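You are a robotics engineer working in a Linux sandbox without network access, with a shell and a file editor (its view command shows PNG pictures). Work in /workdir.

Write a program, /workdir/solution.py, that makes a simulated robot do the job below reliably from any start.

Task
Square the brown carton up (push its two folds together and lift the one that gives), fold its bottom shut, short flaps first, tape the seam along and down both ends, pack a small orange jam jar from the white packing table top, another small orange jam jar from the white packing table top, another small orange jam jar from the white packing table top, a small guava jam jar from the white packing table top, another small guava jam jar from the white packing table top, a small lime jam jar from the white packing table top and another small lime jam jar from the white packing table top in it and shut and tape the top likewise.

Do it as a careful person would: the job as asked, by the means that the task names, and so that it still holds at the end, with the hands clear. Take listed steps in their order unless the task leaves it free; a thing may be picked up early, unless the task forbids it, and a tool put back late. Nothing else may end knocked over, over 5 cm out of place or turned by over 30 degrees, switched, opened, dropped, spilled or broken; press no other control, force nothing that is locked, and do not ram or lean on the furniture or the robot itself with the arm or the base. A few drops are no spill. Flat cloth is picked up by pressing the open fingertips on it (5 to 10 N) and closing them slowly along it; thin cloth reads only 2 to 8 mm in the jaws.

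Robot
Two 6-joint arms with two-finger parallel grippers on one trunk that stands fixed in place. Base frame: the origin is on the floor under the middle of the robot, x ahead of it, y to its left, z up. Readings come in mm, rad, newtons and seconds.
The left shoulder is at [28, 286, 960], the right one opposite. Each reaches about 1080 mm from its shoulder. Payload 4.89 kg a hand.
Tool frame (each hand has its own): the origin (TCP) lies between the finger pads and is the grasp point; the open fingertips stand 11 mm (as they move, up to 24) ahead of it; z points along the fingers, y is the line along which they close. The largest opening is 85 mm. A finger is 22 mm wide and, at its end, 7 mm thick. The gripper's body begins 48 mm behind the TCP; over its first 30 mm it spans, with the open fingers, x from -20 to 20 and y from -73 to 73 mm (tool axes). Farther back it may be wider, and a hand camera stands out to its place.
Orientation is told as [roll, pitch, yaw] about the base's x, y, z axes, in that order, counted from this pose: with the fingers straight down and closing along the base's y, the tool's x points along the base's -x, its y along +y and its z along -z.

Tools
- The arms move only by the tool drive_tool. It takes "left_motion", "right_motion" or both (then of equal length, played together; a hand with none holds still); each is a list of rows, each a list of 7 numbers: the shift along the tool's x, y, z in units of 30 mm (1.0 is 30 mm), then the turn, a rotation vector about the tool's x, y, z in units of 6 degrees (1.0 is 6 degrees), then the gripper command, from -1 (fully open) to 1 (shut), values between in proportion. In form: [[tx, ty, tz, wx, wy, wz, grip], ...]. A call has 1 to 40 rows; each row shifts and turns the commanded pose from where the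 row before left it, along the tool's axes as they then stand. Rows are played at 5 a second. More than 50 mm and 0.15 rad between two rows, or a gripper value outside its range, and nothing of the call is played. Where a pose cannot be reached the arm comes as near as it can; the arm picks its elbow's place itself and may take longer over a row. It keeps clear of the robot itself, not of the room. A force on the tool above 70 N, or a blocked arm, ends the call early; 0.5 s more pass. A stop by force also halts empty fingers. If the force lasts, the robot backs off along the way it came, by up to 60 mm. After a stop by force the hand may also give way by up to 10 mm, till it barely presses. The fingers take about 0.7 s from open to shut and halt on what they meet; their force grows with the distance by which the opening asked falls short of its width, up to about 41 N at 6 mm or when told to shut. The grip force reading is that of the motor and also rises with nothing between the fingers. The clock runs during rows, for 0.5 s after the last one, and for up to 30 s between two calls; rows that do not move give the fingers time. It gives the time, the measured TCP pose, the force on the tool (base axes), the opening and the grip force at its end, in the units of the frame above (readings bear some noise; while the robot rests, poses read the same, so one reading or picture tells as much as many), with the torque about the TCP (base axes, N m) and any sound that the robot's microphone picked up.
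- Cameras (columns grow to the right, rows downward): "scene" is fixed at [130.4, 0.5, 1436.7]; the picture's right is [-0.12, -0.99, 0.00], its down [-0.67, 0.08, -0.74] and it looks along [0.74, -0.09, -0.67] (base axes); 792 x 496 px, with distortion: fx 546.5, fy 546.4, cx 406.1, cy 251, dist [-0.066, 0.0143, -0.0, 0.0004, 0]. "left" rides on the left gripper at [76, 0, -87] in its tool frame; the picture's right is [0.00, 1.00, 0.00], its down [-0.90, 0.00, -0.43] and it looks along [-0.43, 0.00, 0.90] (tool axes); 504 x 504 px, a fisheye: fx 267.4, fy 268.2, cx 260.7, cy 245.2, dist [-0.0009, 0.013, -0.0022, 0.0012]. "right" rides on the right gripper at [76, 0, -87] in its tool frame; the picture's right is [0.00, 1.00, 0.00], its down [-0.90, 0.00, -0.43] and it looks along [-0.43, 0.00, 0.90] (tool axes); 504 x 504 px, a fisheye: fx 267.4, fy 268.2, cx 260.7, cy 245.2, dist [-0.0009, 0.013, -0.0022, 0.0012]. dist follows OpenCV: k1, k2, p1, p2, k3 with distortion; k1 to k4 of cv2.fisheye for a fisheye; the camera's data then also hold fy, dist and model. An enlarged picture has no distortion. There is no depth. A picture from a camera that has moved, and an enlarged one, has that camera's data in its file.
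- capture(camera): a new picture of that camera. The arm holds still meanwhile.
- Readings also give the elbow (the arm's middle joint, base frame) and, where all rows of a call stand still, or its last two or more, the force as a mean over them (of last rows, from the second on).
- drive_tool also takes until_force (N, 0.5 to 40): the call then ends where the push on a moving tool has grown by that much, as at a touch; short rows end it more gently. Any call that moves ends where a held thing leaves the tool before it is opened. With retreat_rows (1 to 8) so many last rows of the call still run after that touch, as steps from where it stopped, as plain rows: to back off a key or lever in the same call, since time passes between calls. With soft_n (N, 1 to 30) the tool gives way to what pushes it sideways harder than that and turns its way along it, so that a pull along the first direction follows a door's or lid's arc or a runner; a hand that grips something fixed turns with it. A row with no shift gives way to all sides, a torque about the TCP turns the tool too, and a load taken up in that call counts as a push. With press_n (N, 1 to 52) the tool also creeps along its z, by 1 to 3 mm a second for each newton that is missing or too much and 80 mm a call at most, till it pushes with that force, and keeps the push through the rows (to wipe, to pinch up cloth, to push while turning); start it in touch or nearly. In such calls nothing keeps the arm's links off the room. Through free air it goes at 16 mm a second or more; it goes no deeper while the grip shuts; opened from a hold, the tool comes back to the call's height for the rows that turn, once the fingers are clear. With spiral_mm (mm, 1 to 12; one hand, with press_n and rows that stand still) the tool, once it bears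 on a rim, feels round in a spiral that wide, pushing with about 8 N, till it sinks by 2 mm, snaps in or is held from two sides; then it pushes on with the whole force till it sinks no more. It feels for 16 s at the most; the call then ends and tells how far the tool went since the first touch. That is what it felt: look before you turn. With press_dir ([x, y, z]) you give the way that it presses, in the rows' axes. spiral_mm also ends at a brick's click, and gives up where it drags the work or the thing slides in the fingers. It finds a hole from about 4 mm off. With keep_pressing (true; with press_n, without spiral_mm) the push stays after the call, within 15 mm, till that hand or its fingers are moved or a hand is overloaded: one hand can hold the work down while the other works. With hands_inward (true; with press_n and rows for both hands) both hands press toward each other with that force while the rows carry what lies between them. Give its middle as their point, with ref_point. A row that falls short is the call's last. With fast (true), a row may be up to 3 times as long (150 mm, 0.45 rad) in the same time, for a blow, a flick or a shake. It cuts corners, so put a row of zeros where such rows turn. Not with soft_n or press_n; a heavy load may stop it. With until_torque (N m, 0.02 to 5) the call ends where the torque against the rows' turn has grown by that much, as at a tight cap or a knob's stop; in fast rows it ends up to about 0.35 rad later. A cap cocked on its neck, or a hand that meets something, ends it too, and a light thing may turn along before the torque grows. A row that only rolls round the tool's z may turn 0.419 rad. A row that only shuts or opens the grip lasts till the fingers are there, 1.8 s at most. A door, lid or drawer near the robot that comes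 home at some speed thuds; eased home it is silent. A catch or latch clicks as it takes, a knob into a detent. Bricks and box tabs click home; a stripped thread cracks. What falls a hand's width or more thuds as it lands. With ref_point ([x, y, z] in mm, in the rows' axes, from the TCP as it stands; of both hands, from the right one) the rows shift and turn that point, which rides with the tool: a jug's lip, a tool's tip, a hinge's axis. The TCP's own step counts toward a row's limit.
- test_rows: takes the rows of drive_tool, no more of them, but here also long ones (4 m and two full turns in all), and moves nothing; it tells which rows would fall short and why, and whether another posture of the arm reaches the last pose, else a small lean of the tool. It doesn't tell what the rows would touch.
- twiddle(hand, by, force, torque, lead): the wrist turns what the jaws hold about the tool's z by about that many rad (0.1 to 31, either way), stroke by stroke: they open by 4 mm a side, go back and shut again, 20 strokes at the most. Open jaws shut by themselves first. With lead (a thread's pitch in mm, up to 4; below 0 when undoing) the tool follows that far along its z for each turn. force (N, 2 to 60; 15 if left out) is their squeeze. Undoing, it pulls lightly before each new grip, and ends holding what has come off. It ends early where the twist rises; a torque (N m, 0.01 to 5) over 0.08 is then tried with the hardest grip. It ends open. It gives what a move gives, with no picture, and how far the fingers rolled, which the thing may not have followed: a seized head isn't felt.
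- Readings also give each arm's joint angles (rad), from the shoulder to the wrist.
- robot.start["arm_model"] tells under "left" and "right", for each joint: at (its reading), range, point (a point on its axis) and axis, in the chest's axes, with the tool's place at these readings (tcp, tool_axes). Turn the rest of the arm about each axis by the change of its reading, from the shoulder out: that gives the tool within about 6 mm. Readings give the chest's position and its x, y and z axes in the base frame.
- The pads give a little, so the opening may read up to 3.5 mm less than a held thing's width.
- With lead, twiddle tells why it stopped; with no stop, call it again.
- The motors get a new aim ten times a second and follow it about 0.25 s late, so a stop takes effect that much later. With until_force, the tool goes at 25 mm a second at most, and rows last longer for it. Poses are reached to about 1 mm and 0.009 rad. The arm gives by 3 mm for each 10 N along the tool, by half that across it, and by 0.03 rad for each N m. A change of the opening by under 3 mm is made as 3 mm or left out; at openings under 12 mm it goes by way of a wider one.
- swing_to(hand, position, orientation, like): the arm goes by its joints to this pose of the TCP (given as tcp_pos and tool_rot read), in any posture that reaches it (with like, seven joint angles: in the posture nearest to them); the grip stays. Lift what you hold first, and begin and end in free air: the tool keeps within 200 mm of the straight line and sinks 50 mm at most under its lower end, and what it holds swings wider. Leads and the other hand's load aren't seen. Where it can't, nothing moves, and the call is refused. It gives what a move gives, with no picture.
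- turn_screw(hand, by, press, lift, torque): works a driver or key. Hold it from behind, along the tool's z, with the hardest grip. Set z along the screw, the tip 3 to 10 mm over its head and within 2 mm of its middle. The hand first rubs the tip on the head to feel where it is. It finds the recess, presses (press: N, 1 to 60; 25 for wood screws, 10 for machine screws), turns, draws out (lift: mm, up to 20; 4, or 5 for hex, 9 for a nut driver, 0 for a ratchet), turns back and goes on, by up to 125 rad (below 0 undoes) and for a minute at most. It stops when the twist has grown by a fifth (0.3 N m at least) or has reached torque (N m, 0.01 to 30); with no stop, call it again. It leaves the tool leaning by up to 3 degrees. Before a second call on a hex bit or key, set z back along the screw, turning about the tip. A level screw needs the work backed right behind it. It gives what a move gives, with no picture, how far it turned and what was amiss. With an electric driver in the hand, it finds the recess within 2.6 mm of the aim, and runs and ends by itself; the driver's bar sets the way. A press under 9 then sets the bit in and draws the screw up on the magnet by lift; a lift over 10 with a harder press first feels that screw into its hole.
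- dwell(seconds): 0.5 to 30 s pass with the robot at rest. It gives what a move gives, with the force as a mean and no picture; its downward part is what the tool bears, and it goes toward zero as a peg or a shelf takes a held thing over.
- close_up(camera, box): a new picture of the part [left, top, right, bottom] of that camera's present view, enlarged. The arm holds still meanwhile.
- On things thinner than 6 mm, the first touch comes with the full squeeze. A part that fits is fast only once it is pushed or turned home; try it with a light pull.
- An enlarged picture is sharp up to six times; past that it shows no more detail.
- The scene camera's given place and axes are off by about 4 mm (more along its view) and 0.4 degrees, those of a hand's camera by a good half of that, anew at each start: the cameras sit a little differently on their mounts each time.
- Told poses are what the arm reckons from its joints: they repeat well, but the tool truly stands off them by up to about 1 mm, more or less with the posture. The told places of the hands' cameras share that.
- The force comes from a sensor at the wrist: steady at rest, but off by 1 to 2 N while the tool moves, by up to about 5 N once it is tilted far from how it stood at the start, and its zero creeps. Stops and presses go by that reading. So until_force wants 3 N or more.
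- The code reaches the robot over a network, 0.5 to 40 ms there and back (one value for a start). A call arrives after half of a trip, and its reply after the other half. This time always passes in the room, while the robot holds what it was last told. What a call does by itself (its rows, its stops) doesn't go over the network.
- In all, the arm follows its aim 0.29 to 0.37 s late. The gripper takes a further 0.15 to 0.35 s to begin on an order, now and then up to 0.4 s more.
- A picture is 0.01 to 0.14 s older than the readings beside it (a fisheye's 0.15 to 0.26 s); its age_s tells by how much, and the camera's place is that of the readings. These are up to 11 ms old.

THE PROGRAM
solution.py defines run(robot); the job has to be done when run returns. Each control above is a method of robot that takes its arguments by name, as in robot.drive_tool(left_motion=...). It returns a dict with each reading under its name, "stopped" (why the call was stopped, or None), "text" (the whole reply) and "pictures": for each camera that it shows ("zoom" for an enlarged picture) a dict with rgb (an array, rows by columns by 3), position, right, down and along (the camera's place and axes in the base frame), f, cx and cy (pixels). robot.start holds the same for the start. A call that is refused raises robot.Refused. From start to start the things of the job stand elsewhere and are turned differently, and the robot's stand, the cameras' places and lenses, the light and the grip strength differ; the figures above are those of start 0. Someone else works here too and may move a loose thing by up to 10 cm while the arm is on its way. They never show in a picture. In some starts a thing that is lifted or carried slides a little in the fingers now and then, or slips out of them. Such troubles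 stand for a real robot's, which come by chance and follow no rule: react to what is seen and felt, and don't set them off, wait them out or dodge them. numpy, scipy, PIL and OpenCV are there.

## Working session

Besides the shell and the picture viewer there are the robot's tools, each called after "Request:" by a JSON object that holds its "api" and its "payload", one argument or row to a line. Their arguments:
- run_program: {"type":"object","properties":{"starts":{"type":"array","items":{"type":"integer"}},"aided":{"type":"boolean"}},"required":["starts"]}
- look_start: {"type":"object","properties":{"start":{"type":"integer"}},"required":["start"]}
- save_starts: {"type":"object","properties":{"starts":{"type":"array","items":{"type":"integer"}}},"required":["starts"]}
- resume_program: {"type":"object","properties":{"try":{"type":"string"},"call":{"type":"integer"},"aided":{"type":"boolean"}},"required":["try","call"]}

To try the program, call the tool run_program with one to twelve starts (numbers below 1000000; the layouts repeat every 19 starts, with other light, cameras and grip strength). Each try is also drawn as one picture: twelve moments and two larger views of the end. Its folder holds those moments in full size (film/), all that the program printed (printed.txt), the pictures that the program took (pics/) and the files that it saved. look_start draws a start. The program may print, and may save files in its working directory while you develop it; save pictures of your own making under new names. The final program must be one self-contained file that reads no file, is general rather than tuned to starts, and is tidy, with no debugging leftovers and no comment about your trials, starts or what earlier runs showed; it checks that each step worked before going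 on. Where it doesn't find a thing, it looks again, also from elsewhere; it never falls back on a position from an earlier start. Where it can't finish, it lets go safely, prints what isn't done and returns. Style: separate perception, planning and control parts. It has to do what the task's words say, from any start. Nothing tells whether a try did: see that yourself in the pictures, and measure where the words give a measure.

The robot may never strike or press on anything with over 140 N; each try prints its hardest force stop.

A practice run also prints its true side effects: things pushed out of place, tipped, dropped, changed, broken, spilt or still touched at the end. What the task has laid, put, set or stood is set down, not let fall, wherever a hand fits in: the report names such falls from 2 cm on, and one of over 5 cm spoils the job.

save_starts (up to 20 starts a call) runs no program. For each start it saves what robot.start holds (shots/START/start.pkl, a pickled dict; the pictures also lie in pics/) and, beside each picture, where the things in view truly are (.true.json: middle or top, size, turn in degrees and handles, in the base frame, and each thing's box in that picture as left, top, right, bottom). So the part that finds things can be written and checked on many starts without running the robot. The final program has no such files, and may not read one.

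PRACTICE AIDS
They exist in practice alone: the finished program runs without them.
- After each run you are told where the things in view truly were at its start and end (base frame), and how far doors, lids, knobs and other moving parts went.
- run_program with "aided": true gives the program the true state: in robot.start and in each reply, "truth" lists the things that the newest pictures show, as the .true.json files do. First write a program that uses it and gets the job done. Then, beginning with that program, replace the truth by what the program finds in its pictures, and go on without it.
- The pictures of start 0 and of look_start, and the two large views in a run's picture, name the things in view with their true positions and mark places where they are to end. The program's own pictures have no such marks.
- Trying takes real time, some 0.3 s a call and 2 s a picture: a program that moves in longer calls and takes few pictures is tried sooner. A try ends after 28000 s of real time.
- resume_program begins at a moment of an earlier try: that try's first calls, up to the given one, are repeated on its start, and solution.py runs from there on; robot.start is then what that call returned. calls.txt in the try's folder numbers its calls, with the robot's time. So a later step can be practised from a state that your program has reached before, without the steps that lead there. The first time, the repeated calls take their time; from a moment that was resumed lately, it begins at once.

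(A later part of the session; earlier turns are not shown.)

```bash
cd /workdir && cat src/p0_geometry.py src/p1_model.py src/p2_room.py
```

```text
import functools
import itertools

import cv2
import numpy as np
from scipy.optimize import least_squares
from scipy.spatial.transform import Rotation

HANDS = ('left', 'right')
OTHER = {'left': 'right', 'right': 'left'}
DOWN = np.diag([-1.0, 1.0, -1.0])
UP = np.array([0.0, 0.0, 1.0])


class Trouble(Exception):
    """A step could not be done, or did not hold up to its check."""


# ----------------------------------------------------------------------------
# Geometry: poses are 4 x 4 matrices, lengths in mm, angles in degrees
# ----------------------------------------------------------------------------

def vec(*v):
    return np.array(v, float)


def unit(v):
    v = np.asarray(v, float)
    return v / np.linalg.norm(v, axis=-1, keepdims=True)


def sin(a):
    return np.sin(np.radians(a))


def cos(a):
    return np.cos(np.radians(a))


def rx(a):
    return np.array([[1, 0, 0], [0, cos(a), -sin(a)], [0, sin(a), cos(a)]])


def ry(a):
    return np.array([[cos(a), 0, sin(a)], [0, 1, 0], [-sin(a), 0, cos(a)]])


def rz(a):
    return np.array([[cos(a), -sin(a), 0], [sin(a), cos(a), 0], [0, 0, 1]])


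def pose(p=(0, 0, 0), R=None):
    M = np.eye(4)
    M[:3, 3] = p
    if R is not None:
        M[:3, :3] = R
    return M


def shift(x=0.0, y=0.0, z=0.0):
    return pose((x, y, z))


def turn(R):
    return pose(R=R)


def inv(M):
    return pose(-M[:3, :3].T @ M[:3, 3], M[:3, :3].T)


def apply(M, points):
    return np.asarray(points, float) @ M[:3, :3].T + M[:3, 3]


def heading(M):
    return np.degrees(np.arctan2(M[1, 0], M[0, 0]))


def wrap(a, period=360.0):
    return (a + period / 2) % period - period / 2


def rotvec(R):
    return Rotation.from_matrix(R).as_rotvec()


def blend(a, b, s):
    step = Rotation.from_rotvec(s * rotvec(a[:3, :3].T @ b[:3, :3])).as_matrix()
    return pose(a[:3, 3] * (1 - s) + b[:3, 3] * s, a[:3, :3] @ step)


def aim_tool(p, z, x):
    """Tool pose at p with its fingers along z and its camera side toward x."""
    z = unit(z)
    x = unit(np.asarray(x, float) - z * (z @ x))
    return pose(p, np.c_[x, np.cross(z, x), z])


def segment_gap(a, b, c, d):
    """Distance between the segments a-b and c-d, over any leading axes."""
    u, v, w = b - a, d - c, a - c
    uu, uv, vv = (u * u).sum(-1) + 1e-9, (u * v).sum(-1), (v * v).sum(-1) + 1e-9
    uw, vw = (u * w).sum(-1), (v * w).sum(-1)
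    s = np.clip((uv * vw - vv * uw) / (uu * vv - uv * uv + 1e-9), 0, 1)
    t = np.clip((uv * s + vw) / vv, 0, 1)
    s = np.clip((uv * t - uw) / uu, 0, 1)
    return np.linalg.norm(w + s[..., None] * u - t[..., None] * v, axis=-1)


# ----------------------------------------------------------------------------
# The robot's own shape and joints
# ----------------------------------------------------------------------------

FINGER = 11.0
CAMERA_AT = vec(76, 0, -87)
CAMERA_AXES = np.c_[[0, 1, 0], [-0.9035, 0, -0.4286], [-0.4286, 0, 0.9035]]


def tip_length(gap):
    """How far the fingertips stand ahead of the grasp point at this opening."""
    return float(np.interp(gap, [0, 30, 45, 60, 85], [24, 23.7, 22.3, 19, 11]))


class Solid:
    """A convex obstacle, bounded by planes."""

    def __init__(self, frame, low, high, cuts=()):
        planes = [(-np.eye(3)[i], -low[i]) for i in range(3)] + [(np.eye(3)[i], high[i]) for i in range(3)]
        planes += [(unit(n), unit(n) @ p) for n, p in cuts]
        self.normals = np.array([frame[:3, :3] @ n for n, _ in planes])
        self.offsets = np.array([d for _, d in planes]) + self.normals @ frame[:3, 3]

    def distance(self, points):
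        d = points @ self.normals.T - self.offsets
        return np.maximum(d.max(-1), np.linalg.norm(np.maximum(d[..., :6], 0), axis=-1))


class Arm:
    """Joints and bounding capsules of one arm; poses are given in the work frame."""

    UPPER, FORE, SIDE, DROP, TOOL = 425.0, 392.0, 134.0, 100.0, 242.0
    LIMITS = np.array([[-2.967, 2.967], [-1.658, 1.954], [0.035, 2.862], [-1.152, 4.764], [0.0, 2.967],
                       [-3.054, 3.054]])
    LINK_RADII = [62, 60, 52, 58, 42, 41, 41, 40]
    HAND = [((0, -48, -62), (0, 48, -62), 23), ((40, 0, -110), (83, 0, -96), 19), ((-38, 0, -88), (-38, 0, -105), 19)]
    FIRST_MOVING = 4
    SELF_PAIRS = np.array([(a, b) for a in range(5, 13) for b in range(3)] + [(a, 4) for a in range(8, 13)] + [(4, 0)])

    def __init__(self, hand, chest):
        self.sign = 1.0 if hand == 'left' else -1.0
        self.chest = chest
        self.root = vec(60, 420 * self.sign, 0)
        self.beam = Solid(chest, (-120, -555, -260), (160, 555, -162))

    @property
    def place(self):
        return apply(self.chest, self.root)

    def joints(self, poses):
        """Joint angles for tool poses, and by how many mm each pose lies out of reach."""
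        M, s = inv(self.chest) @ np.asarray(poses), self.sign
        t = M[:, :3, 2]
        W = M[:, :3, 3] - self.TOOL * t - self.root
        r = np.hypot(W[:, 0], W[:, 1])
        az = np.arctan2(W[:, 1], W[:, 0]) + s * np.arcsin(np.minimum(1, self.SIDE / r))
        d, a = np.c_[np.cos(az), np.sin(az), 0 * az], np.c_[-np.sin(az), np.cos(az), 0 * az]
        q5 = np.arccos(np.clip(-s * (t * a).sum(1), -1, 1))
        ps = np.arctan2((t * d).sum(1), t[:, 2]) - np.pi / 2
        e = np.sin(ps)[:, None] * d + np.cos(ps)[:, None] * UP
        P = W - self.DROP * e
        x, z = (P * d).sum(1), P[:, 2]
        q3 = np.arccos(np.clip((x * x + z * z - self.UPPER ** 2 - self.FORE ** 2) / (2 * self.UPPER * self.FORE), -1, 1))
        q2 = np.arctan2(x, z) - np.arctan2(self.FORE * np.sin(q3), self.UPPER + self.FORE * np.cos(q3))
        q4 = (q2 + q3 + np.pi / 2 - ps + 1.3) % (2 * np.pi) - 1.3
        q6 = np.arctan2(-s * (t * np.cross(-e, M[:, :3, 0])).sum(1), -(e * M[:, :3, 0]).sum(1))
        beyond = np.maximum(np.hypot(x, z) - self.UPPER - self.FORE, self.SIDE + 40 - r)
        return np.c_[-s * az, q2, q3, q4, q5, q6], beyond

    def chain(self, q):
        """Tool poses and the links' end points for rows of joint angles."""
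        s, az = self.sign, -self.sign * q[:, 0]
        d, inward = np.c_[np.cos(az), np.sin(az), 0 * az], -s * np.c_[-np.sin(az), np.cos(az), 0 * az]

        def ray(angle):
            return np.sin(angle)[:, None] * d + np.cos(angle)[:, None] * UP

        B = self.root + 0 * d
        E = B + self.UPPER * ray(q[:, 1])
        W1 = E + self.FORE * ray(q[:, 1] + q[:, 2])
        ps = q[:, 1] + q[:, 2] - q[:, 3] + np.pi / 2
        e = ray(ps)
        t = np.sin(q[:, 4:5]) * ray(ps + np.pi / 2) + np.cos(q[:, 4:5]) * inward
        W2 = W1 + self.SIDE * inward
        W = W2 + self.DROP * e
        x = -e * np.cos(q[:, 5:6]) + s * np.cross(t, e) * np.sin(q[:, 5:6])
        M = np.tile(np.eye(4), (len(q), 1, 1))
        M[:, :3] = np.stack([x, np.cross(t, x), t, W + self.TOOL * t], -1)
        links = np.array([(B - 130 * UP, B), (B, B + 150 * inward), (B + 138 * inward, E + 138 * inward),
                          (E + 150 * inward, E), (E + 7 * inward, W1 + 7 * inward), (W1 - 10 * inward, W2),
                          (W2 - 20 * e, W), (W - 20 * t, W + 122 * t)])
        return self.chest @ M, apply(self.chest, links.transpose(2, 0, 1, 3))

    def capsules(self, q, gap, held=()):
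        """End points and radii: eight links, three parts of the hand, two fingers, then what is held."""
        M, links = self.chain(q)
        fingers = [((0, k * (gap / 2 + 4), tip_length(gap) - 9), (0, k * (gap / 4 + 26), -40), 9) for k in (1, -1)]
        parts = self.HAND + fingers + list(held)
        ends = np.array([p[:2] for p in parts], float)
        hand = np.einsum('nij,ckj->ncki', M[:, :3, :3], ends) + M[:, None, None, :3, 3]
        return np.concatenate([links, hand], 1), np.array(self.LINK_RADII + [p[2] for p in parts], float)

    def own_margin(self, q, ends, radii):
        """Room in mm before the arm meets itself, its stand, a joint's end or a stretched wrist."""
        a, b = self.SELF_PAIRS.T
        body = segment_gap(ends[:, a, 0], ends[:, a, 1], ends[:, b, 0], ends[:, b, 1]) - radii[a] - radii[b]
        stand = self.beam.distance(ends[:, 5:]).min(-1) - radii[5:]
        limit = np.minimum(q - self.LIMITS[:, 0], self.LIMITS[:, 1] - q).min(1)
        return np.min([body.min(1) - 30, stand.min(1) - 30, 250 * (limit - 0.04), 250 * (q[:, 4] - 0.25)], 0)


# ----------------------------------------------------------------------------
# Planning: the room that a motion has, and routes through free air
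# ----------------------------------------------------------------------------

class Plan:
    """Named strokes of one hand or both; its first stroke is a start in free air."""

    def __init__(self, gaps, touch=(), held=None, **notes):
        self.gaps, self.touch, self.held, self.notes, self.strokes = gaps, touch, held or {}, notes, []

    def add(self, name, paths, **pace):
        self.strokes.append((name, {h: np.reshape(p, (-1, 4, 4)) for h, p in paths.items()}, pace))
        return self

    @property
    def start(self):
        return {h: p[0] for h, p in self.strokes[0][1].items()}

    def beside(self, other):
        """This plan played together with a plan of the same strokes for the other hand."""
        plan = Plan({**self.gaps, **other.gaps}, self.touch, **self.notes)
        plan.strokes = [(name, {**a, **b}, pace) for (name, a, pace), (_, b, _) in zip(self.strokes, other.strokes)]
        return plan

    def frames(self):
        """The poses of the hands at every waypoint."""
        rows = {h: [p] for h, p in self.start.items()}
        for _, paths, _ in self.strokes[1:]:
            for i in range(max(map(len, paths.values()))):
                for h, row in rows.items():
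                    row.append(paths[h][min(i, len(paths[h]) - 1)] if h in paths else row[-1])
        return {h: np.array(row) for h, row in rows.items()}


class Room:
    """What the arms have to keep clear of; margins are mm beyond the least clearance."""

    AMPLE = 15.0
    ALONG = np.linspace(0, 1, 7)[:, None]
    FIRST_HAND, FIRST_FINGER = 7, 11

    def __init__(self, chest):
        self.arms = {h: Arm(h, chest) for h in HANDS}
        self.solids = {}

    def margins(self, joints, gaps, held, touch=(), others=None):
        """Margin at every row of joint angles; hands and what they hold may meet the solids in touch.

        others gives the joint angles and opening of a hand that stands still."""
        found, shapes = [], []
        for h, q in joints.items():
            arm = self.arms[h]
            ends, radii = arm.capsules(q, gaps[h], held.get(h, ()))
            found.append(arm.own_margin(q, ends, radii))
            radii = self.padded(radii)
            shapes.append((ends, radii))
            points = ends[:, :, :1] + self.ALONG * (ends[:, :, 1:] - ends[:, :, :1])
            for name, solids in self.solids.items():
                last = None if name not in touch else self.FIRST_FINGER if name == 'table' else self.FIRST_HAND
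                parts = slice(arm.FIRST_MOVING, last)
                found += [(solid.distance(points[:, parts]).min(-1) - radii[parts]).min(-1) for solid in solids]
        for h, (q, gap) in (others or {}).items():
            if h not in joints:
                ends, radii = self.arms[h].capsules(q[None], gap, held.get(h, ()))
                shapes.append((ends, self.padded(radii)))
        if len(shapes) == 2:
            (a, ra), (b, rb) = shapes
            apart = segment_gap(a[:, :, None, 0], a[:, :, None, 1], b[:, None, :, 0], b[:, None, :, 1]) - ra[:, None] - rb
            apart[:, self.FIRST_HAND:, self.FIRST_HAND:] += self.AMPLE
            found.append(apart.min((1, 2)))
        return np.min(found, 0)

    def padded(self, radii):
        return radii + np.where(np.arange(len(radii)) < self.FIRST_HAND, 12.0, 2.0)

    def margin(self, plan, place=None, others=None):
        """The least margin of a plan, moved to place if that is given."""
        joints, least = {}, np.inf
        for h, poses in plan.frames.items():
            joints[h], beyond = self.arms[h].joints(poses if place is None else place @ poses)
            least = min(least, -beyond.max() - 5)
            if np.abs(np.diff(joints[h], axis=0)).max(initial=0) > 2.0:
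                return -500.0
        return least if least < -20 else min(least, self.margins(joints, plan.gaps, plan.held, plan.touch, others).min())

    def best(self, plans, place=None, others=None):
        """The first plan with ample margin, else the one with the most; and that margin."""
        choice, most = None, -np.inf
        for plan in plans:
            margin = self.margin(plan, place, others)
            if margin > most:
                choice, most = plan, margin
            if most >= self.AMPLE:
                break
        return choice, min(most, self.AMPLE)

    def route(self, start, goal, gaps, held, others):
        """Joint paths through free air from start to goal, or None."""
        ends = self.margins({h: np.array([start[h], goal[h]]) for h in goal}, gaps, held, (), others)
        chance = np.random.default_rng(0)
        for attempt in range(400):
            spread = min(30.0 + 3 * attempt, 260.0) if attempt else 0.0
            knots = {h: self.detour(h, start[h], goal[h], spread, chance) for h in goal}
            steps = np.max([np.abs(np.diff(k, axis=0)) @ (30, 30, 20, 12, 10, 4) for k in knots.values()], 0)
            at = np.r_[0, np.cumsum(steps + 0.1)]
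            samples = np.linspace(0, at[-1], int(at[-1]) + 2)
            path = {h: np.array([np.interp(samples, at, k[:, j]) for j in range(6)]).T for h, k in knots.items()}
            wanted = np.min([ends[0] - 3 + 3 * samples, ends[1] - 3 + 3 * samples[::-1], 0 * samples + 10], 0)
            if (self.margins(path, gaps, held, (), others) >= wanted).all():
                return path
        return None

    def detour(self, hand, start, goal, spread, chance):
        """Four knots from start to goal; the inner two lie off the straight way by about spread, mostly higher."""
        if not spread:
            return np.linspace(start, goal, 4)
        arm = self.arms[hand]
        inner = start + np.sort(np.clip(chance.uniform(-0.4, 1.4, 2), 0, 1))[:, None] * (goal - start)
        poses = arm.chain(inner)[0]
        poses[:, :3, 3] += spread * (chance.normal(size=(2, 3)) * (0.4, 0.4, 0.3) + (0, 0, 0.7))
        inner[:, :5] = arm.joints(poses)[0][:, :5]
        return np.vstack([start, inner, goal])
```

```bash
cd /workdir && cat src/p3_things.py src/p4_plans.py
```

```text
# ----------------------------------------------------------------------------
# The shapes of the things
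# ----------------------------------------------------------------------------

LONG, WIDE, CARD = 210.0, 140.0, 3.5
FLAP_END = 114.0                      # from the middle of the walls to the edge of a straight flap
HINGE = 39.0                          # from the middle of the walls to a short flap's hinge
LID = HINGE + 5.75                    # from the middle of the walls to the outside of the shut long flaps
FLAPS = {'near': (0, 106.75, 0, 72.0), 'far': (180, 106.75, 0, 72.0),       # heading, distance, height, length
         'right': (90, 71.75, 4, 71.0), 'left': (-90, 71.75, 4, 71.0)}
JAR_RADIUS, JAR_HEIGHT = 21.5, 52.0
JAR_ORDER = ['orange'] * 3 + ['guava'] * 2 + ['lime'] * 2
JAR_SLOTS = [(76, 0, 90), (-76, 0, 90), (44, 40, 0), (-44, 40, 0), (0, 0, 0),     # x, y, the jaws' closing line
             (44, -40, 0), (-44, -40, 0)]
TABLE_SIZE = (760.0, 600.0)

GUN_GRIPS = [pose((-45, -17.8, 33), ry(-tilt) @ DOWN @ rz(180)) for tilt in (20, 35)]
GUN_ROLLER, ROLLER_RADIUS = vec(143.5, -50.4, 29), 12.0
GUN_PARTS = [((-140, -18, 29), (-30, -18, 29), 18), ((36, 11, 29), (36, 11, 29), 55), ((90, -30, 29), (135, -45, 29), 26)]


def hinge(top, flap):
    """A flap's hinge frame (x inward, z up); top lies between the upper short hinges, x along the seam."""
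    angle, distance, height, _ = FLAPS[flap]
    return top @ pose((0, 0, height), rz(angle)) @ shift(-distance)


def table_solids():
    return [Solid(np.eye(4), (-20, -10, -80), (TABLE_SIZE[0] + 20, TABLE_SIZE[1], 0))]


def surroundings():
    """Space past the table's back and its far corner, where furniture may stand."""
    return [Solid(np.eye(4), (TABLE_SIZE[0] + 15, 110, -700), (2000, 2000, 170)),
            Solid(np.eye(4), (TABLE_SIZE[0] + 55, 150, -700), (2000, 2000, 255)),
            Solid(np.eye(4), (-1000, TABLE_SIZE[1] - 20, -700), (2000, 2000, 275))]


def leaflet_solids(foot):
    """The standing leaflet; foot lies in the middle of its front edge."""
    return [Solid(foot, (-215, -3, 0), (215, 200, 268), [(vec(0, -265, 110), vec(0, -3, 0))])]


def gun_solids(gun):
    return [Solid(gun, (-155, -30, 0), (-15, -5, 48)), Solid(gun, (-16, -42, 0), (90, 64, 58)),
            Solid(gun, (90, -64, 0), (155, -10, 58))]


def jar_solids(places):
    return [Solid(shift(*p[:2]), (-20, -20, 0), (20, 20, JAR_HEIGHT)) for p in places]


def carton_solids(top, opened=0.0, shut=False):
    """An upright carton whose upper flaps are shut, or lean outward by opened."""
    out, up = (0, 8) if shut else (72 * sin(opened), 6 + 72 * cos(max(opened - 15, 0)))
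    return [Solid(top, (-110 - out, -75, -160), (110 + out, 75, up)), Solid(top, (-110, -75 - out, 0), (110, 75 + out, up))]


def carried(frame, parts):
    """Capsules given in a thing's frame, as seen from the tool that holds it at frame."""
    return [(apply(inv(frame), a), apply(inv(frame), b), r) for a, b, r in parts]


# ----------------------------------------------------------------------------
# Planning: the motions of each step, each in several variants
# ----------------------------------------------------------------------------

def raised(poses, height):
    return {h: shift(z=height) @ M for h, M in poses.items()}


def together(waypoints):
    return {h: [w[h] for w in waypoints] for h in waypoints[0]}


def slide_plans(flat, goal):
    """Both hands press on the flat carton and slide it; flat lies under its lower long wall."""
    for spins in itertools.product((0, 180), repeat=2):
        def at(frame, z):
            return {h: frame @ pose((x, 0, z + top + tip_length(60)), DOWN @ rz(s))
                    for h, x, top, s in zip(HANDS, (-50, 170), (9, 12), spins)}
        plan = Plan(dict.fromkeys(HANDS, 60), ('table', 'carton')).add('start', at(flat, 90))
        plan.add('lower', at(flat, 8)).add('press', at(flat, -3), speed=25, rest=1)
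        plan.add('slide', at(goal, -3), speed=60, spin=15)
        yield plan.add('leave', at(goal, 70))


SQUARE_SHIFT, OVERBEND = 90.0, 141.0


def fold_tips(flat, corner, slope, push, spins):
    """Fingertip edges on both folds, with the carton's corner at this angle and its lower wall at this slope."""
    along, normal = vec(cos(corner - slope), 0, sin(corner - slope)), vec(-sin(corner - slope), 0, cos(corner - slope))
    foot = vec(LONG / 2 + np.interp(corner, [25, 80], [0, SQUARE_SHIFT]), 0, CARD + np.interp(slope, [0, 10], [0, 3]))
    lean = np.interp(corner, [35, 95], [0, 30])
    left = foot + LONG * vec(-cos(slope), 0, sin(slope)) + CARD * normal + lean / 3 * along
    left[2] = max(left[2] - np.interp(corner, [35, 60], [5.5, 0]), 1.5 + 2 * FINGER * sin(lean))
    right = foot + WIDE * along - CARD * normal
    right[2] = max(1.5, right[2] - np.interp(corner, [15, 60], [6, 16]))
    right[0] += 16 * np.tan(np.radians(max(corner - slope - 90, 0))) - push
    return {'left': flat @ pose(left, ry(-lean)) @ pose((-FINGER, 0, tip_length(30)), DOWN @ rz(spins[0])),
            'right': flat @ pose(right) @ pose((FINGER, 0, tip_length(30)), DOWN @ rz(spins[1]))}


def square_plan(flat, spins, slack=0.0):
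    """Push the folds together, lift the right one, and bend on past square so that the carton stays open."""
    def at(corner, slope=0):
        push = np.interp(corner, [2, 8, 16, 30, 50], [slack + 25, slack + 22, slack + 8, slack, 0])
        return fold_tips(flat, corner, slope, push, spins)

    def moved(poses, left, right):
        return {h: pose(flat[:3, :3] @ d) @ poses[h] for h, d in zip(HANDS, (left, right))}

    on = fold_tips(flat, 2, 0, 0, spins)
    beside = moved(on, (-8, 0, 0), (8, 0, 0))
    slopes = np.linspace(0, OVERBEND - 95, 8)
    plan = Plan(dict.fromkeys(HANDS, 30), ('table', 'carton'), spins=spins).add('start', raised(beside, 80))
    plan.add('lower', raised(beside, 12)).add('beside', beside, speed=40).add('beside', {'left': on['left']}, speed=25)
    plan.add('touch', {'right': fold_tips(flat, 2, 0, 18, spins)['right']}, speed=12, until_force=6)
    plan.add('push', {'right': at(2)['right']}, speed=25)
    plan.add('lift', together([at(c) for c in (5, 8, 12, 16)]), speed=60, rest=2)
    plan.add('open', together([at(c) for c in range(20, 96, 5)]), speed=60, rest=1)
    plan.add('bend', together([at(95 + s, s) for s in slopes[1:]]), speed=60, rest=8)
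    plan.add('back', together([at(95 + s, s) for s in slopes[-2::-1]]), speed=60)
    clear = moved(at(95), (-20, 0, 10), (40, 0, 0))
    plan.add('leave', clear, speed=40)
    return plan.add('leave', moved(clear, (-25, 0, 60), (0, 0, 50)))


def square_plans(flat):
    return (square_plan(flat, (0, s)) for s in (0, 180))


def stand_plans(lying, top):
    """The left hand pinches the left bottom flap and stands the carton on its top flaps.

    lying is the carton's middle, x along its long walls and y toward its top flaps."""
    standing = top @ pose((0, 0, -HINGE), rx(-90))
    way = [blend(lying, standing, s) for s in np.linspace(0, 1, 10)]
    for M in way:
        M[2, 3] = np.abs(M[2, :3]) @ (LONG / 2 + CARD, FLAP_END, WIDE / 2 + CARD) + 10
    for pitch, side in itertools.product((55, 40), (1, -1)):
        grip = aim_tool((-FLAPS['near'][1], -92, -15), (0, sin(pitch), -cos(pitch)), (0, -side, 0))
        plan = Plan({'left': 50}, ('carton',), grip=grip, way=way).add('start', {'left': lying @ grip @ shift(z=-90)})
        plan.add('reach', {'left': lying @ grip}, speed=80)
        plan.add('turn', {'left': [M @ grip for M in way]}, speed=100, spin=35)
        plan.add('set', {'left': standing @ grip}, speed=20)
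        yield plan.add('leave', {'left': standing @ grip @ shift(z=-80)})


def flap_tip(frame, angle, radius, lean, clear=0.0, side=0.0, gap=0.0, spin=0, pad=False):
    """Tool pose that holds a flap at this angle from outside; frame is its hinge and the hand leans outward.

    The push comes from the edge of the fingertips or, with pad, from the pad of the outer finger."""
    half = 3.5 if pad else FINGER
    along, normal = vec(sin(angle), 0, cos(angle)), vec(-cos(angle), 0, sin(angle))
    across, finger = vec(cos(lean), 0, sin(lean)), vec(-sin(lean), 0, cos(lean))
    if angle + lean >= 0:
        tip = radius * along + (CARD / 2 + clear + half * abs(normal @ across)) * normal
    else:
        tip = 72 * along - (72 - radius) * finger - (CARD / 2 + clear + half) * across
    tip = tip + (0, side, 0) + (gap / 2 + half) * pad * across
    return frame @ pose(tip, ry(-lean)) @ pose((0, 0, tip_length(gap)), DOWN @ rz(spin))


def sweep(opened, last):
    """The angles that a flap passes from where it stands."""
    first = -opened - 12 if opened else 0
    return np.linspace(first, last, int((last - first) / 10) + 2)


def short_flap_plans(top, opened):
    """Both hands fold the short flaps; the right one, wide open, then holds them both down."""
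    for right_lean, (turned, left_lean), (mine, other, side), spin in itertools.product(
            (25, 5), ((0, 15), (180, 15), (0, 0), (180, 0)), (('near', 'far', -20), ('far', 'near', 20)), (-90, 90)):
        def right(angle, lean=None, clear=0):
            lean = np.interp(angle, [10, 60], [right_lean, 25]) if lean is None else lean
            radius = np.interp(angle, [50, 90], [55, 60.5])
            return flap_tip(hinge(top, mine), angle, radius, lean, clear, side, 85, spin, pad=True)

        def left(angle, clear=0):
            radius, lean = np.interp(angle, [40, 90], [53, 47]), np.interp(angle, [0, 90], [left_lean, 40])
            return flap_tip(hinge(top, other), angle, radius, lean, clear, spin=turned)

        angles = sweep(opened, 100)
        clear = 8 if opened else 22
        outside = {'left': left(angles[0], clear), 'right': right(angles[0], clear=clear)}
        plan = Plan({'left': 0, 'right': 85}, ('carton',))
        plan.add('start', {h: M @ shift(z=-65) for h, M in outside.items()}).add('lower', outside, speed=100)
        plan.add('fold', {'left': [left(a) for a in angles], 'right': [right(a) for a in angles]}, speed=50, rest=1)
        plan.add('bridge', {'right': [right(97, a) for a in (15, 7, 0)] + [shift(z=-8) @ right(97, 0)]}, speed=50, rest=1)
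        plan.add('leave', {'left': [left(70), left(70) @ shift(z=-70)]}, speed=120)
        yield plan.add('release', {'right': shift(z=90) @ right(97, 0)}, speed=120)


def long_flap_plan(hand, top, opened, radii, leans, **tool):
    angles = sweep(opened, 90)

    def at(angle, clear=0):
        radius = np.interp(angle, [-20, 0, 30, 90], [55 if opened else radii[0], *radii])
        return flap_tip(hinge(top, hand), angle, radius, np.interp(angle, [0, 90], leans), clear, **tool)

    outside = at(angles[0], 8 if opened else 22)
    plan = Plan({hand: tool.get('gap', 0)}, ('carton',), spin=tool['spin']).add('start', {hand: outside @ shift(z=-65)})
    plan.add('lower', {hand: outside}, speed=100)
    return plan.add('fold', {hand: [at(a) for a in angles]}, speed=40, rest=1), at(90)


def left_flap_plans(top, opened):
    """The left hand folds the left long flap, from its middle, and stays on it until it is relieved."""
    for leans, spin in itertools.product(((20, 45), (5, 35)), (0, 180)):
        plan, shut = long_flap_plan('left', top, opened, (67, 59, 42), leans, spin=spin)
        plan.add('press', {'left': shift(z=-8) @ shut}, speed=30, rest=1)
        yield plan.add('leave', {'left': [shift(z=10) @ shut, shift(z=20) @ shut @ shift(z=-70)]}, speed=100)


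def two_tips(top, first, second, lean, spin):
    """Tool pose with the fingertips' lower corners at two points, leaning to the right of their line."""
    first, second = vec(*first), vec(*second)
    along = unit(second - first)
    aside = unit(np.cross(along, UP))
    up = np.cross(aside, along)
    z, x = -(cos(lean) * up + sin(lean) * aside), cos(lean) * aside - sin(lean) * up
    gap = np.linalg.norm(second - first) - 7
    return top @ aim_tool((first + second) / 2 - FINGER * x - tip_length(gap) * z, z, x) @ turn(rz(spin))


def right_flap_plans(top, opened):
    """The right hand folds the right long flap and holds both long flaps, with a fingertip on each.

    Once the tape has joined them, it goes aside to the right flap's edge, out of the gun's way."""
    surface = LID - HINGE
    for (leans, aside), spin in itertools.product((((15, 45), 50), ((5, 25), 30), ((-8, 10), 20)), (0, 180)):
        def across(first, second, y=14):
            return {'right': two_tips(top, (25, y, surface + first), (75, -14, surface + second), 45, spin)}

        def edge(z):
            return {'right': two_tips(top, (-28, -56, surface + z), (28, -56, surface + z), aside, spin)}

        plan, shut = long_flap_plan('right', top, opened, (67, 62, 57), leans, side=-50, gap=50, spin=spin)
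        plan.add('hold', together([across(7, 0, -12), across(7, 0), across(-5, -5)]), speed=40, spin=20, rest=2)
        plan.add('aside', across(6, 6), speed=30).add('aside', together([across(25, 25), edge(20)]))
        plan.add('aside', edge(-5), speed=30, rest=1)
        yield plan.add('leave', {'right': [edge(12)['right'], edge(20)['right'] @ shift(z=-70)]}, speed=80)


def seam_point(s):
    """The roller's middle and the carton's normal, s mm along the seam from the near wall's upper edge."""
    edge, rim = vec(-LONG / 2 - CARD, -CARD / 2), vec(-LONG / 2, LID - HINGE)
    marks = np.cumsum([ROLLER_RADIUS * np.radians(25), np.linalg.norm(rim - edge), ROLLER_RADIUS * np.radians(65)])
    angle = np.interp(s, [0, *marks], [0, 25, 25, 90])
    normal = vec(-cos(angle), sin(angle))
    point = edge + (rim - edge) * np.interp(s, marks[:2], [0, 1]) + (max(s - marks[2], 0), min(s, 0))
    return point + ROLLER_RADIUS * normal, normal


SEAM_TOP = 27.1                       # where the flat part of the seam begins


def gun_pose(top, grip, centre, tilt, normal=(0, 0), push=0.0):
    """Tool pose that pushes the roller at centre (x, z) against normal; the gun's nose leads by tilt."""
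    soft, normal = vec(cos(tilt + 10), sin(tilt + 10)), vec(*normal)
    x, z = vec(*centre) - push * (0.3 * normal + 1.6 * soft * (soft @ normal))
    R = ry(-tilt) @ np.c_[[0, 0, -1], [-1, 0, 0], [0, 1, 0]]
    return top @ pose(vec(x, 0, z) - R @ GUN_ROLLER, R) @ grip


def tape_plan(top, grip):
    """The left hand rolls the tape up the near wall, along the seam and down the far wall, and cuts it."""
    def along(s, push=None):
        centre, normal = seam_point(s)
        push = np.interp(s, [10, 28], [4, 6]) if push is None else push
        return gun_pose(top, grip, centre, np.interp(s, [-25, 10, 40, 150, 240], [0, -25, -35, -35, -42]), normal, push)

    def wall(z, push, tilt=-48):
        return gun_pose(top, grip, (LONG / 2 + CARD + ROLLER_RADIUS, z), tilt, (1, 0), push)

    plan = Plan({'left': 22}, ('carton',), {'left': carried(grip, GUN_PARTS)})
    plan.add('start', {'left': pose(top[:3, :3] @ (-35, 0, 25)) @ along(-38, -6)}).add('near', {'left': along(-38, -6)})
    plan.add('on', {'left': along(-38)}, speed=20, rest=2)
    plan.add('up', {'left': [along(s) for s in (-28, -20, -14, -8, -4, 0, 2.5, 5, 7.5, 10, 12.5, 15, 17.5, 20, 22.5, 25,
                                                28, 32, 38, 45)]}, speed=35, spin=15, rest=1)
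    plan.add('along', {'left': [along(s) for s in np.linspace(60, SEAM_TOP + LONG, 8)]}, speed=45, spin=15, rest=1)
    plan.add('over', {'left': [gun_pose(top, grip, c, -42) for c in ((123, 24), (132, 12))] + [wall(-8, -5, -44)]}, speed=40)
    plan.add('down', {'left': wall(-8, 4)}, speed=20, rest=1).add('down', {'left': wall(-52, 4)}, speed=22, rest=1)
    for tilt in (-44, -40, -36, -32):
        plan.add(f'cut {tilt}', {'left': wall(-52, 4, tilt)}, speed=40, spin=15, rest=1)
    away = pose(top[:3, :3] @ (22, 0, 0)) @ wall(-52, 4, -38)
    return plan.add('leave', {'left': away}, speed=30).add('leave', {'left': shift(z=90) @ away}, speed=100)


def gun_plan(gun, grip):
    """Straight down onto the gun's handle, and up with it; the same way puts it back."""
    at = gun @ grip
    plan = Plan({'left': 55}, ('gun',)).add('start', {'left': at @ shift(z=-90)})
    return plan.add('reach', {'left': at}, speed=100).add('lift', {'left': shift(z=110) @ at}, speed=100)


def carry_plans(hand, start, goal, heights, pitch):
    """One hand's part in carrying the carton by its long walls, between the fingertips of both hands.

    start and goal lie on the table under it, heights are those of its middle before and after, and pitch is
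    its turn about the line between the hands."""
    normal = vec(0, 1 if hand == 'left' else -1, 0)
    for (lean, spin), middle_angle in itertools.product(((50, 0), (35, 180), (65, 0), (50, 180), (65, 180), (80, 0)),
                                                        (0, -15, 15, -30, 30, -45, 45)):
        def at(s, push, clear=0):
            height = heights[0] * cos(pitch * s) + heights[1] * abs(sin(pitch * s)) + clear
            out = ry(middle_angle + pitch * (s - 0.5)) @ UP
            z, x = -(sin(lean) * normal + cos(lean) * out), sin(lean) * out - cos(lean) * normal
            tool = aim_tool((WIDE / 2 + CARD - push) * normal - FINGER * x - tip_length(50) * z, z, x) @ turn(rz(spin))
            return {hand: blend(start, goal, s) @ shift(z=height) @ tool}

        plan = Plan({hand: 50}, ('carton',)).add('start', at(0, -45, 50))
        plan.add('reach', at(0, -14), speed=120).add('squeeze', at(0, 2), speed=20, rest=2)
        plan.add('carry', together([at(s, 2, 12) for s in np.linspace(0, 1, 10)]), speed=80, spin=25)
        plan.add('set', at(1, 2), speed=20, rest=1).add('leave', at(1, -20), speed=40)
        yield plan.add('leave', at(1, -45, 50))


SPREAD = 100.0


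def spread_plans(top, pair):
    """Both hands bend two facing flaps outward, so that the hand has room inside the carton."""
    for flaps, leans, spins in itertools.product((pair, pair[::-1]), ((20, 20), (5, 25), (25, 5)),
                                                 itertools.product((0, 180), repeat=2)):
        def at(angle, clear=0):
            tips = {}
            for h, flap, lean, spin in zip(HANDS, flaps, leans, spins):
                along, normal = vec(-sin(angle), 0, cos(angle)), vec(cos(angle), 0, sin(angle))
                corner = 42 * along + (CARD / 2 + clear) * normal
                tips[h] = hinge(top, flap) @ pose(corner, ry(-lean)) @ pose((FINGER, 0, tip_length(0)), DOWN @ rz(spin))
            return tips

        plan = Plan(dict.fromkeys(HANDS, 0), ('carton',)).add('start', raised(at(0, 22), 55)).add('lower', at(0, 22), speed=80)
        plan.add('bend', together([at(a) for a in np.linspace(0, SPREAD, 10)]), speed=50, rest=8)
        yield plan.add('leave', together([at(70), at(45), raised(at(35), 55)]), speed=80)


JAR_GRIP = JAR_HEIGHT + 4             # height of the grasp point over a jar's foot


def pick_plans(hand, place, leans):
    """Take a standing jar by its lid and shoulder; the hand leans about its closing line."""
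    for lean, angle in itertools.product(leans, range(0, 360, 15)):
        depth = np.interp(abs(lean), [0, 40], [0, 16])
        grip = pose((0, 0, JAR_GRIP - depth), rz(angle) @ ry(lean) @ DOWN)
        at = shift(*place[:2]) @ grip
        plan = Plan({hand: 64}, ('jar',), grip=grip, lean=lean).add('start', {hand: at @ shift(z=-70)})
        yield plan.add('reach', {hand: at}, speed=80).add('lift', {hand: shift(z=75) @ at}, speed=100)


def jar_parts(grip):
    return carried(grip, [((0, 0, 21), (0, 0, 31), 24)])


def put_plans(hand, foot, grip, angles, height, touch):
    """Lower a held jar from this height until its foot is at foot; angles are turns about its own axis."""
    for angle in angles:
        at = foot @ turn(rz(angle)) @ grip
        plan = Plan({hand: 49}, touch, {hand: jar_parts(grip)}).add('start', {hand: shift(z=height) @ at})
        plan.add('lower', {hand: shift(z=JAR_HEIGHT + 12) @ at}, speed=100)
        plan.add('set', {hand: [shift(z=5) @ at, shift(z=-5) @ at]}, speed=25, until_force=4)
        yield plan.add('leave', {hand: [at @ shift(z=-30), shift(z=height - 30) @ at @ shift(z=-30)]}, speed=100)


def pack_plans(hand, top, slot):
    """Lower an upright jar into its place in the open carton."""
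    x, y, angle = slot
    floor = -2 * HINGE + CARD / 2 - CARD * (abs(x) < LONG / 2 - 70)
    grip = pose((0, 0, JAR_GRIP), DOWN)
    inward = -np.sign(y if angle == 0 else x) or 1
    first = -90 * inward if angle == 0 else 90 + 90 * inward
    return put_plans(hand, top @ shift(x, y, floor), grip, (first, first + 180), 165, ('carton', 'table'))
```

```bash
cd /workdir && cat src/p5a_views.py src/p6_control.py src/p7_job.py
```

```text
# ----------------------------------------------------------------------------
# Perception: pictures, and fitting a model's edges to them
# ----------------------------------------------------------------------------

class View:
    """One picture and its camera; points are given in the work frame."""

    def __init__(self, picture, frame):
        axes = np.c_[picture['right'], picture['down'], picture['along']]
        self.pose = inv(frame) @ pose(picture['position'], axes)
        self.focal, self.centre = vec(picture['f'], picture.get('fy', picture['f'])), vec(picture['cx'], picture['cy'])
        self.fisheye, self.dist = picture.get('model') == 'fisheye', picture.get('dist', np.zeros(5))
        self.rgb = cv2.GaussianBlur(picture['rgb'].astype(np.float32), (0, 0), 0.7)
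        self.clear = np.ones(self.rgb.shape[:2], np.uint8)
        if self.fisheye:
            rows, columns = np.indices(self.clear.shape)
            self.clear[np.hypot(columns - self.centre[0], rows - self.centre[1]) > 1.08 * self.focal[0]] = 0

    @property
    def place(self):
        return self.pose[:3, 3]

    def project(self, points):
        p, k = apply(inv(self.pose), points), self.dist
        radius = np.hypot(p[..., 0], p[..., 1]) + 1e-9
        angle = np.arctan2(radius, p[..., 2])
        if self.fisheye:
            bent = angle * np.polyval([k[3], k[2], k[1], k[0], 1], angle ** 2)
        else:
            bent = np.tan(np.minimum(angle, 1.0))
            bent = bent * np.polyval([k[4], k[1], k[0], 1], bent ** 2)
        return self.centre + self.focal * p[..., :2] * (bent / radius)[..., None]

    def rays(self, pixels):
        flat = (np.asarray(pixels, float) - self.centre) / self.focal
        bent = np.linalg.norm(flat, axis=-1, keepdims=True) + 1e-9
        angles = np.linspace(0, 1.5 if self.fisheye else 1.0, 600)
        table = self.project(apply(self.pose, np.c_[np.sin(angles), 0 * angles, np.cos(angles)]))
        angle = np.interp(bent, (table[:, 0] - self.centre[0]) / self.focal[0], angles)
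        return np.concatenate([flat / bent * np.sin(angle), np.cos(angle)], -1) @ self.pose[:3, :3].T

    def on_level(self, pixels, z):
        rays = self.rays(pixels)
        return self.place + rays * ((z - self.place[2]) / np.minimum(rays[..., 2:], -1e-3))

    def lookup(self, image, pixels):
        """The nearest pixels of an image of this picture's size; 0 outside."""
        column, row = np.moveaxis(np.rint(pixels).astype(int), -1, 0)
        inside = (column >= 0) & (row >= 0) & (column < image.shape[1]) & (row < image.shape[0])
        return image[row * inside, column * inside] * inside

    def colours(self, pixels):
        flat = np.float32(pixels).reshape(len(pixels), -1, 2)
        return cv2.remap(self.rgb, flat, None, cv2.INTER_LINEAR).reshape(*pixels.shape[:-1], 3)

    def hide(self, ends, radii):
        """Leave out what these capsules cover."""
        rays = self.rays(np.stack(np.indices(self.clear.shape)[::-1], -1)[2::4, 2::4])
        covered = np.zeros(rays.shape[:2], bool)
        for (a, b), radius in zip(ends, radii):
            covered |= segment_gap(self.place, self.place + 2000 * rays, a, b) < radius
        self.clear[cv2.resize(np.uint8(covered), self.clear.shape[::-1], interpolation=cv2.INTER_NEAREST) > 0] = 0


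def line(a, b, step=10.0, margin=4.0):
    """A straight edge as short pieces, each a pair of points."""
    a, b = np.asarray(a, float), np.asarray(b, float)
    length = np.linalg.norm(b - a)
    at = np.linspace(margin, length - margin, max(2, int(round(length / step))))[:, None, None] + [[-0.5], [0.5]]
    return a + at * (b - a) / length


def circle(centre, radius, count=36):
    angles = np.linspace(0, 360, count, endpoint=False)[:, None] + [-1, 1]
    return vec(*centre) + radius * np.stack([cos(angles), sin(angles), 0 * angles], -1)


def find_edges(view, pieces, reach):
    """The strongest colour step across each piece, within reach pixels: its place, normal and strength."""
    ends = view.project(pieces)
    middle, along = ends.mean(1), unit(ends[:, 1] - ends[:, 0] + 1e-9)
    normal = along[:, ::-1] * (1, -1)
    offsets = np.arange(-reach - 1, reach + 1.01, 0.5)
    across = middle[:, None] + offsets[:, None] * normal[:, None]
    colours = np.log(view.colours(across[:, :, None] + np.arange(-2, 3)[:, None] * along[:, None, None]).mean(2) + 12)
    step = colours[:, 4:] - colours[:, :-4]
    grey = step.mean(-1)
    strength = np.hypot(grey, 2 * np.linalg.norm(step - grey[..., None], axis=-1))
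    peaks = np.where((strength[:, 1:-1] >= strength[:, 2:]) & (strength[:, 1:-1] >= strength[:, :-2]), strength[:, 1:-1], 0)
    best = 1 + np.argmax(np.sqrt(peaks) * np.exp(-0.5 * (offsets[3:-3] / reach) ** 2), 1)
    low, peak, high = (strength[np.arange(len(best)), best + k] for k in (-1, 0, 1))
    found = offsets[best + 2] + np.clip(0.25 * (low - high) / np.minimum(low - 2 * peak + high, -1e-6), -0.25, 0.25)
    in_view = view.lookup(view.clear, across[:, ::2]).all(1)
    return middle + found[:, None] * normal, normal, np.where(in_view, peak * peaks.any(1), -1)


def fit_edges(views, model, start, spread, reaches):
    """Fit a model's numbers, known to about spread, so that its edges lie on those of the pictures.

    model(x) gives the pieces of its edges; model(x, eye) tells which of them show from there.
    Returns the numbers and, for each picture and piece, 1 if it was found, 0 if not and nan if it is not in view."""
    x, start = np.array(start, float), np.array(start, float)
    for reach in reaches:
        pieces, sights = model(x), []
        for view in views:
            pixels, normal, strength = find_edges(view, pieces, reach)
            shown = model(x, view.place) & (strength >= 0)
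            sights.append((view, shown, pixels, normal, shown * np.clip((strength - 0.03) / 0.1, 0, 1)))

        def misses(x):
            middles = model(x).mean(1)
            return np.array([((view.project(middles) - pixels) * normal).sum(1) for view, _, pixels, normal, _ in sights])

        weight = np.array([s[4] for s in sights])
        for scale in (reach / 2, reach / 4, reach / 6):
            miss = misses(x)
            slope = np.stack([(misses(x + 0.01 * d) - miss).ravel() * 100 for d in np.diag(spread)], 1)
            w = (weight / (1 + (miss / max(scale, 0.6)) ** 2) ** 2).ravel()
            x -= spread * np.linalg.solve(slope.T * w @ slope + np.eye(len(x)), slope.T * w @ miss.ravel() + (x - start) / spread)
    return x, np.where([s[1] for s in sights], (np.abs(misses(x)) < 1.5) & (weight > 0.1), np.nan)


# ----------------------------------------------------------------------------
# Control: rows for the two arms
# ----------------------------------------------------------------------------

class Stopped(Trouble):
    """A motion ended before its last row."""


class Hands:
    """Drives both arms; poses are given in the work frame."""

    RATE, LONGEST, WIDEST, MOST_ROWS = 5.0, 48.0, 0.145, 40

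    def __init__(self, robot):
        self.robot, self.reply, self.frame = robot, robot.start, np.eye(4)
        self.command = {h: self.measured(h) for h in HANDS}
        self.opening = dict.fromkeys(HANDS, 85.0)
        self.sounds = []

    def measured(self, hand):
        turned = Rotation.from_euler('xyz', self.reply[hand + '_tool_rot']).as_matrix()
        return pose(self.reply[hand + '_tcp_pos'], turned @ DOWN)

    def pose(self, hand):
        return inv(self.frame) @ self.measured(hand)

    def aim(self, hand):
        return inv(self.frame) @ self.command[hand]

    def force(self, hand):
        return self.frame[:3, :3].T @ self.reply[hand + '_contact_force']

    def gap(self, hand):
        return self.reply[hand + '_finger_gap']

    def chest(self):
        return inv(self.frame) @ pose(self.reply['chest position'], np.transpose(self.reply['chest axes']))

    def call(self, control, **arguments):
        reply = getattr(self.robot, control)(**arguments)
        if 'left_tcp_pos' in reply:
            self.reply = reply
        self.sounds += [line for line in reply['text'].splitlines() if line.startswith('heard')]
        return reply

    def settle(self, hands):
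        """In free air a hand stands where it was sent; if not, the account of its aim is set right."""
        for h in hands:
            if np.linalg.norm((self.measured(h) - self.command[h]) * (100, 100, 100, 1)) > 2.5:
                self.command[h] = self.measured(h)

    def grip(self, gaps, rows=1):
        self.opening.update(gaps)
        self.call('drive_tool', **{h + '_motion': [self.row(h, np.eye(4))] * rows for h in gaps})

    def row(self, hand, step):
        grip = float(np.clip(1 - 2 * self.opening[hand] / 85, -1, 1))
        return [*map(float, step[:3, 3] / 30), *map(float, np.degrees(rotvec(step[:3, :3])) / 6), grip]

    def length(self, a, b, speed, spin):
        """How many rows the step from pose a to pose b takes."""
        return max(np.linalg.norm(a[:3, 3] - b[:3, 3]) / min(speed / self.RATE, self.LONGEST),
                   np.linalg.norm(rotvec(a[:3, :3].T @ b[:3, :3])) / min(np.radians(spin) / self.RATE, self.WIDEST))

    def move(self, paths, speed=150.0, spin=40.0, rest=0, **options):
        """Go through the waypoints, all hands in step; tells whether a touch that was asked for ended it."""
        paths = {h: np.reshape(p, (-1, 4, 4)) for h, p in paths.items()}
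        rows = {h: [self.aim(h)] for h in paths}
        for i in range(max(map(len, paths.values()))):
            steps = {h: (rows[h][-1], p[min(i, len(p) - 1)]) for h, p in paths.items()}
            count = max(1, int(np.ceil(max(self.length(a, b, speed, spin) for a, b in steps.values()) - 1e-6)))
            for h, (a, b) in steps.items():
                rows[h] += [blend(a, b, (j + 1) / count) for j in range(count)]
        return self.drive({h: r + [r[-1]] * rest for h, r in rows.items()}, **options)

    def follow(self, paths, speed=240.0, spin=42.0):
        """Run along finely sampled paths in as few rows as the pace allows."""
        count = len(next(iter(paths.values())))
        at = np.cumsum([0] + [1e-6 + max(self.length(p[i], p[i + 1], speed, spin) for p in paths.values())
                              for i in range(count - 1)])
        marks = np.interp(np.linspace(0, at[-1], int(at[-1] / 0.97) + 2)[1:], at, np.arange(count))
        index = np.minimum(marks.astype(int), count - 2)
        self.move({h: [blend(p[i], p[i + 1], m - i) for i, m in zip(index, marks)] for h, p in paths.items()}, speed, spin)

    def drive(self, poses, **options):
        count = len(next(iter(poses.values()))) - 1
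        for first in range(0, count, self.MOST_ROWS):
            last = min(first + self.MOST_ROWS, count)
            rows = {h + '_motion': [self.row(h, inv(p[i]) @ p[i + 1]) for i in range(first, last)] for h, p in poses.items()}
            reply = self.call('drive_tool', **rows, **options)
            if reply['stopped'] or 'out of reach' in reply['text']:
                self.command = {h: self.measured(h) for h in HANDS}
                if 'until_force' in options and 'as was asked' in (reply['stopped'] or ''):
                    for h, p in poses.items():
                        self.command[h] = self.frame @ self.nearest(p[first:last + 1], self.pose(h))
                    return True
                raise Stopped(reply['stopped'] or 'a pose was out of reach')
            self.command.update({h: self.frame @ p[last] for h, p in poses.items()})
        return False

    @staticmethod
    def nearest(poses, reached):
        """The pose on a path that lies nearest to the one reached."""
        line = [blend(a, b, s) for a, b in zip(poses, poses[1:]) for s in np.linspace(0, 1, 11)]
        return min(line, key=lambda M: np.linalg.norm((M - reached) * (60, 60, 60, 1)))

    def play(self, plan, *names):
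        """Play a plan's strokes of these names, or all after its start."""
        touched = False
        for name, paths, pace in plan.strokes[1:]:
            if name in names or not names:
                touched = self.move(paths, **pace)
        return touched


# ----------------------------------------------------------------------------
# Control: moving through free air
# ----------------------------------------------------------------------------

class Mover:
    """Chooses among a step's variants and brings the hands to their start."""

    LEAST = -8.0

    def __init__(self, hands, room):
        self.hands, self.room, self.held = hands, room, {}

    def joints(self, hand, at=None):
        return self.room.arms[hand].joints([self.hands.aim(hand) if at is None else at])[0][0]

    def others(self):
        return {h: (self.joints(h), self.hands.gap(h)) for h in HANDS}

    def choose(self, plans, what, busy=False):
        """The best variant; a hand that has no part in it makes way, unless it is busy."""
        plans = list(plans)
        plan, margin = self.room.best(plans, others=self.others())
        if margin < self.room.AMPLE and not busy and len(plan.gaps) == 1:
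            alone, free = self.room.best(plans)
            if free > margin + 1:
                self.make_way(OTHER[next(iter(alone.gaps))], alone)
                plan, margin = self.room.best(plans, others=self.others())
        if margin < self.LEAST:
            raise Trouble(f'there is no room to {what}')
        return plan

    def make_way(self, hand, plan=None):
        """Park a hand high up on its own side, clear of a plan of the other one."""
        arm = self.room.arms[hand]
        stands = [vec(a, 0.0, 1.7, 1.7, 1.57, self.joints(hand)[5] / 2) for a in (0.2, -0.1, -0.4, -0.7)]
        if plan is not None:
            stands.sort(key=lambda q: -min(self.room.margin(plan, others={hand: (q, 85)}), 40))
        self.travel({hand: arm.chain(np.array(stands))[0][0]})

    def travel(self, poses, gaps=None):
        """Go to these poses through free air, and set the openings on the way."""
        gaps = gaps or {}
        widest = {h: max(self.hands.gap(h), gaps.get(h, 0)) for h in HANDS}
        start, goal = {h: self.joints(h) for h in poses}, {h: self.joints(h, M) for h, M in poses.items()}
        path = self.room.route(start, goal, widest, self.held, self.others())
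        if path is None:
            raise Trouble('there is no free way for the arms')
        self.hands.opening.update(gaps)
        self.hands.follow({h: [*self.room.arms[h].chain(q[:-1])[0], poses[h]] for h, q in path.items()})
        self.hands.settle(poses)

    def begin(self, plan):
        self.travel(plan.start, {h: gap for h, gap in plan.gaps.items() if h not in self.held})
        return plan
```

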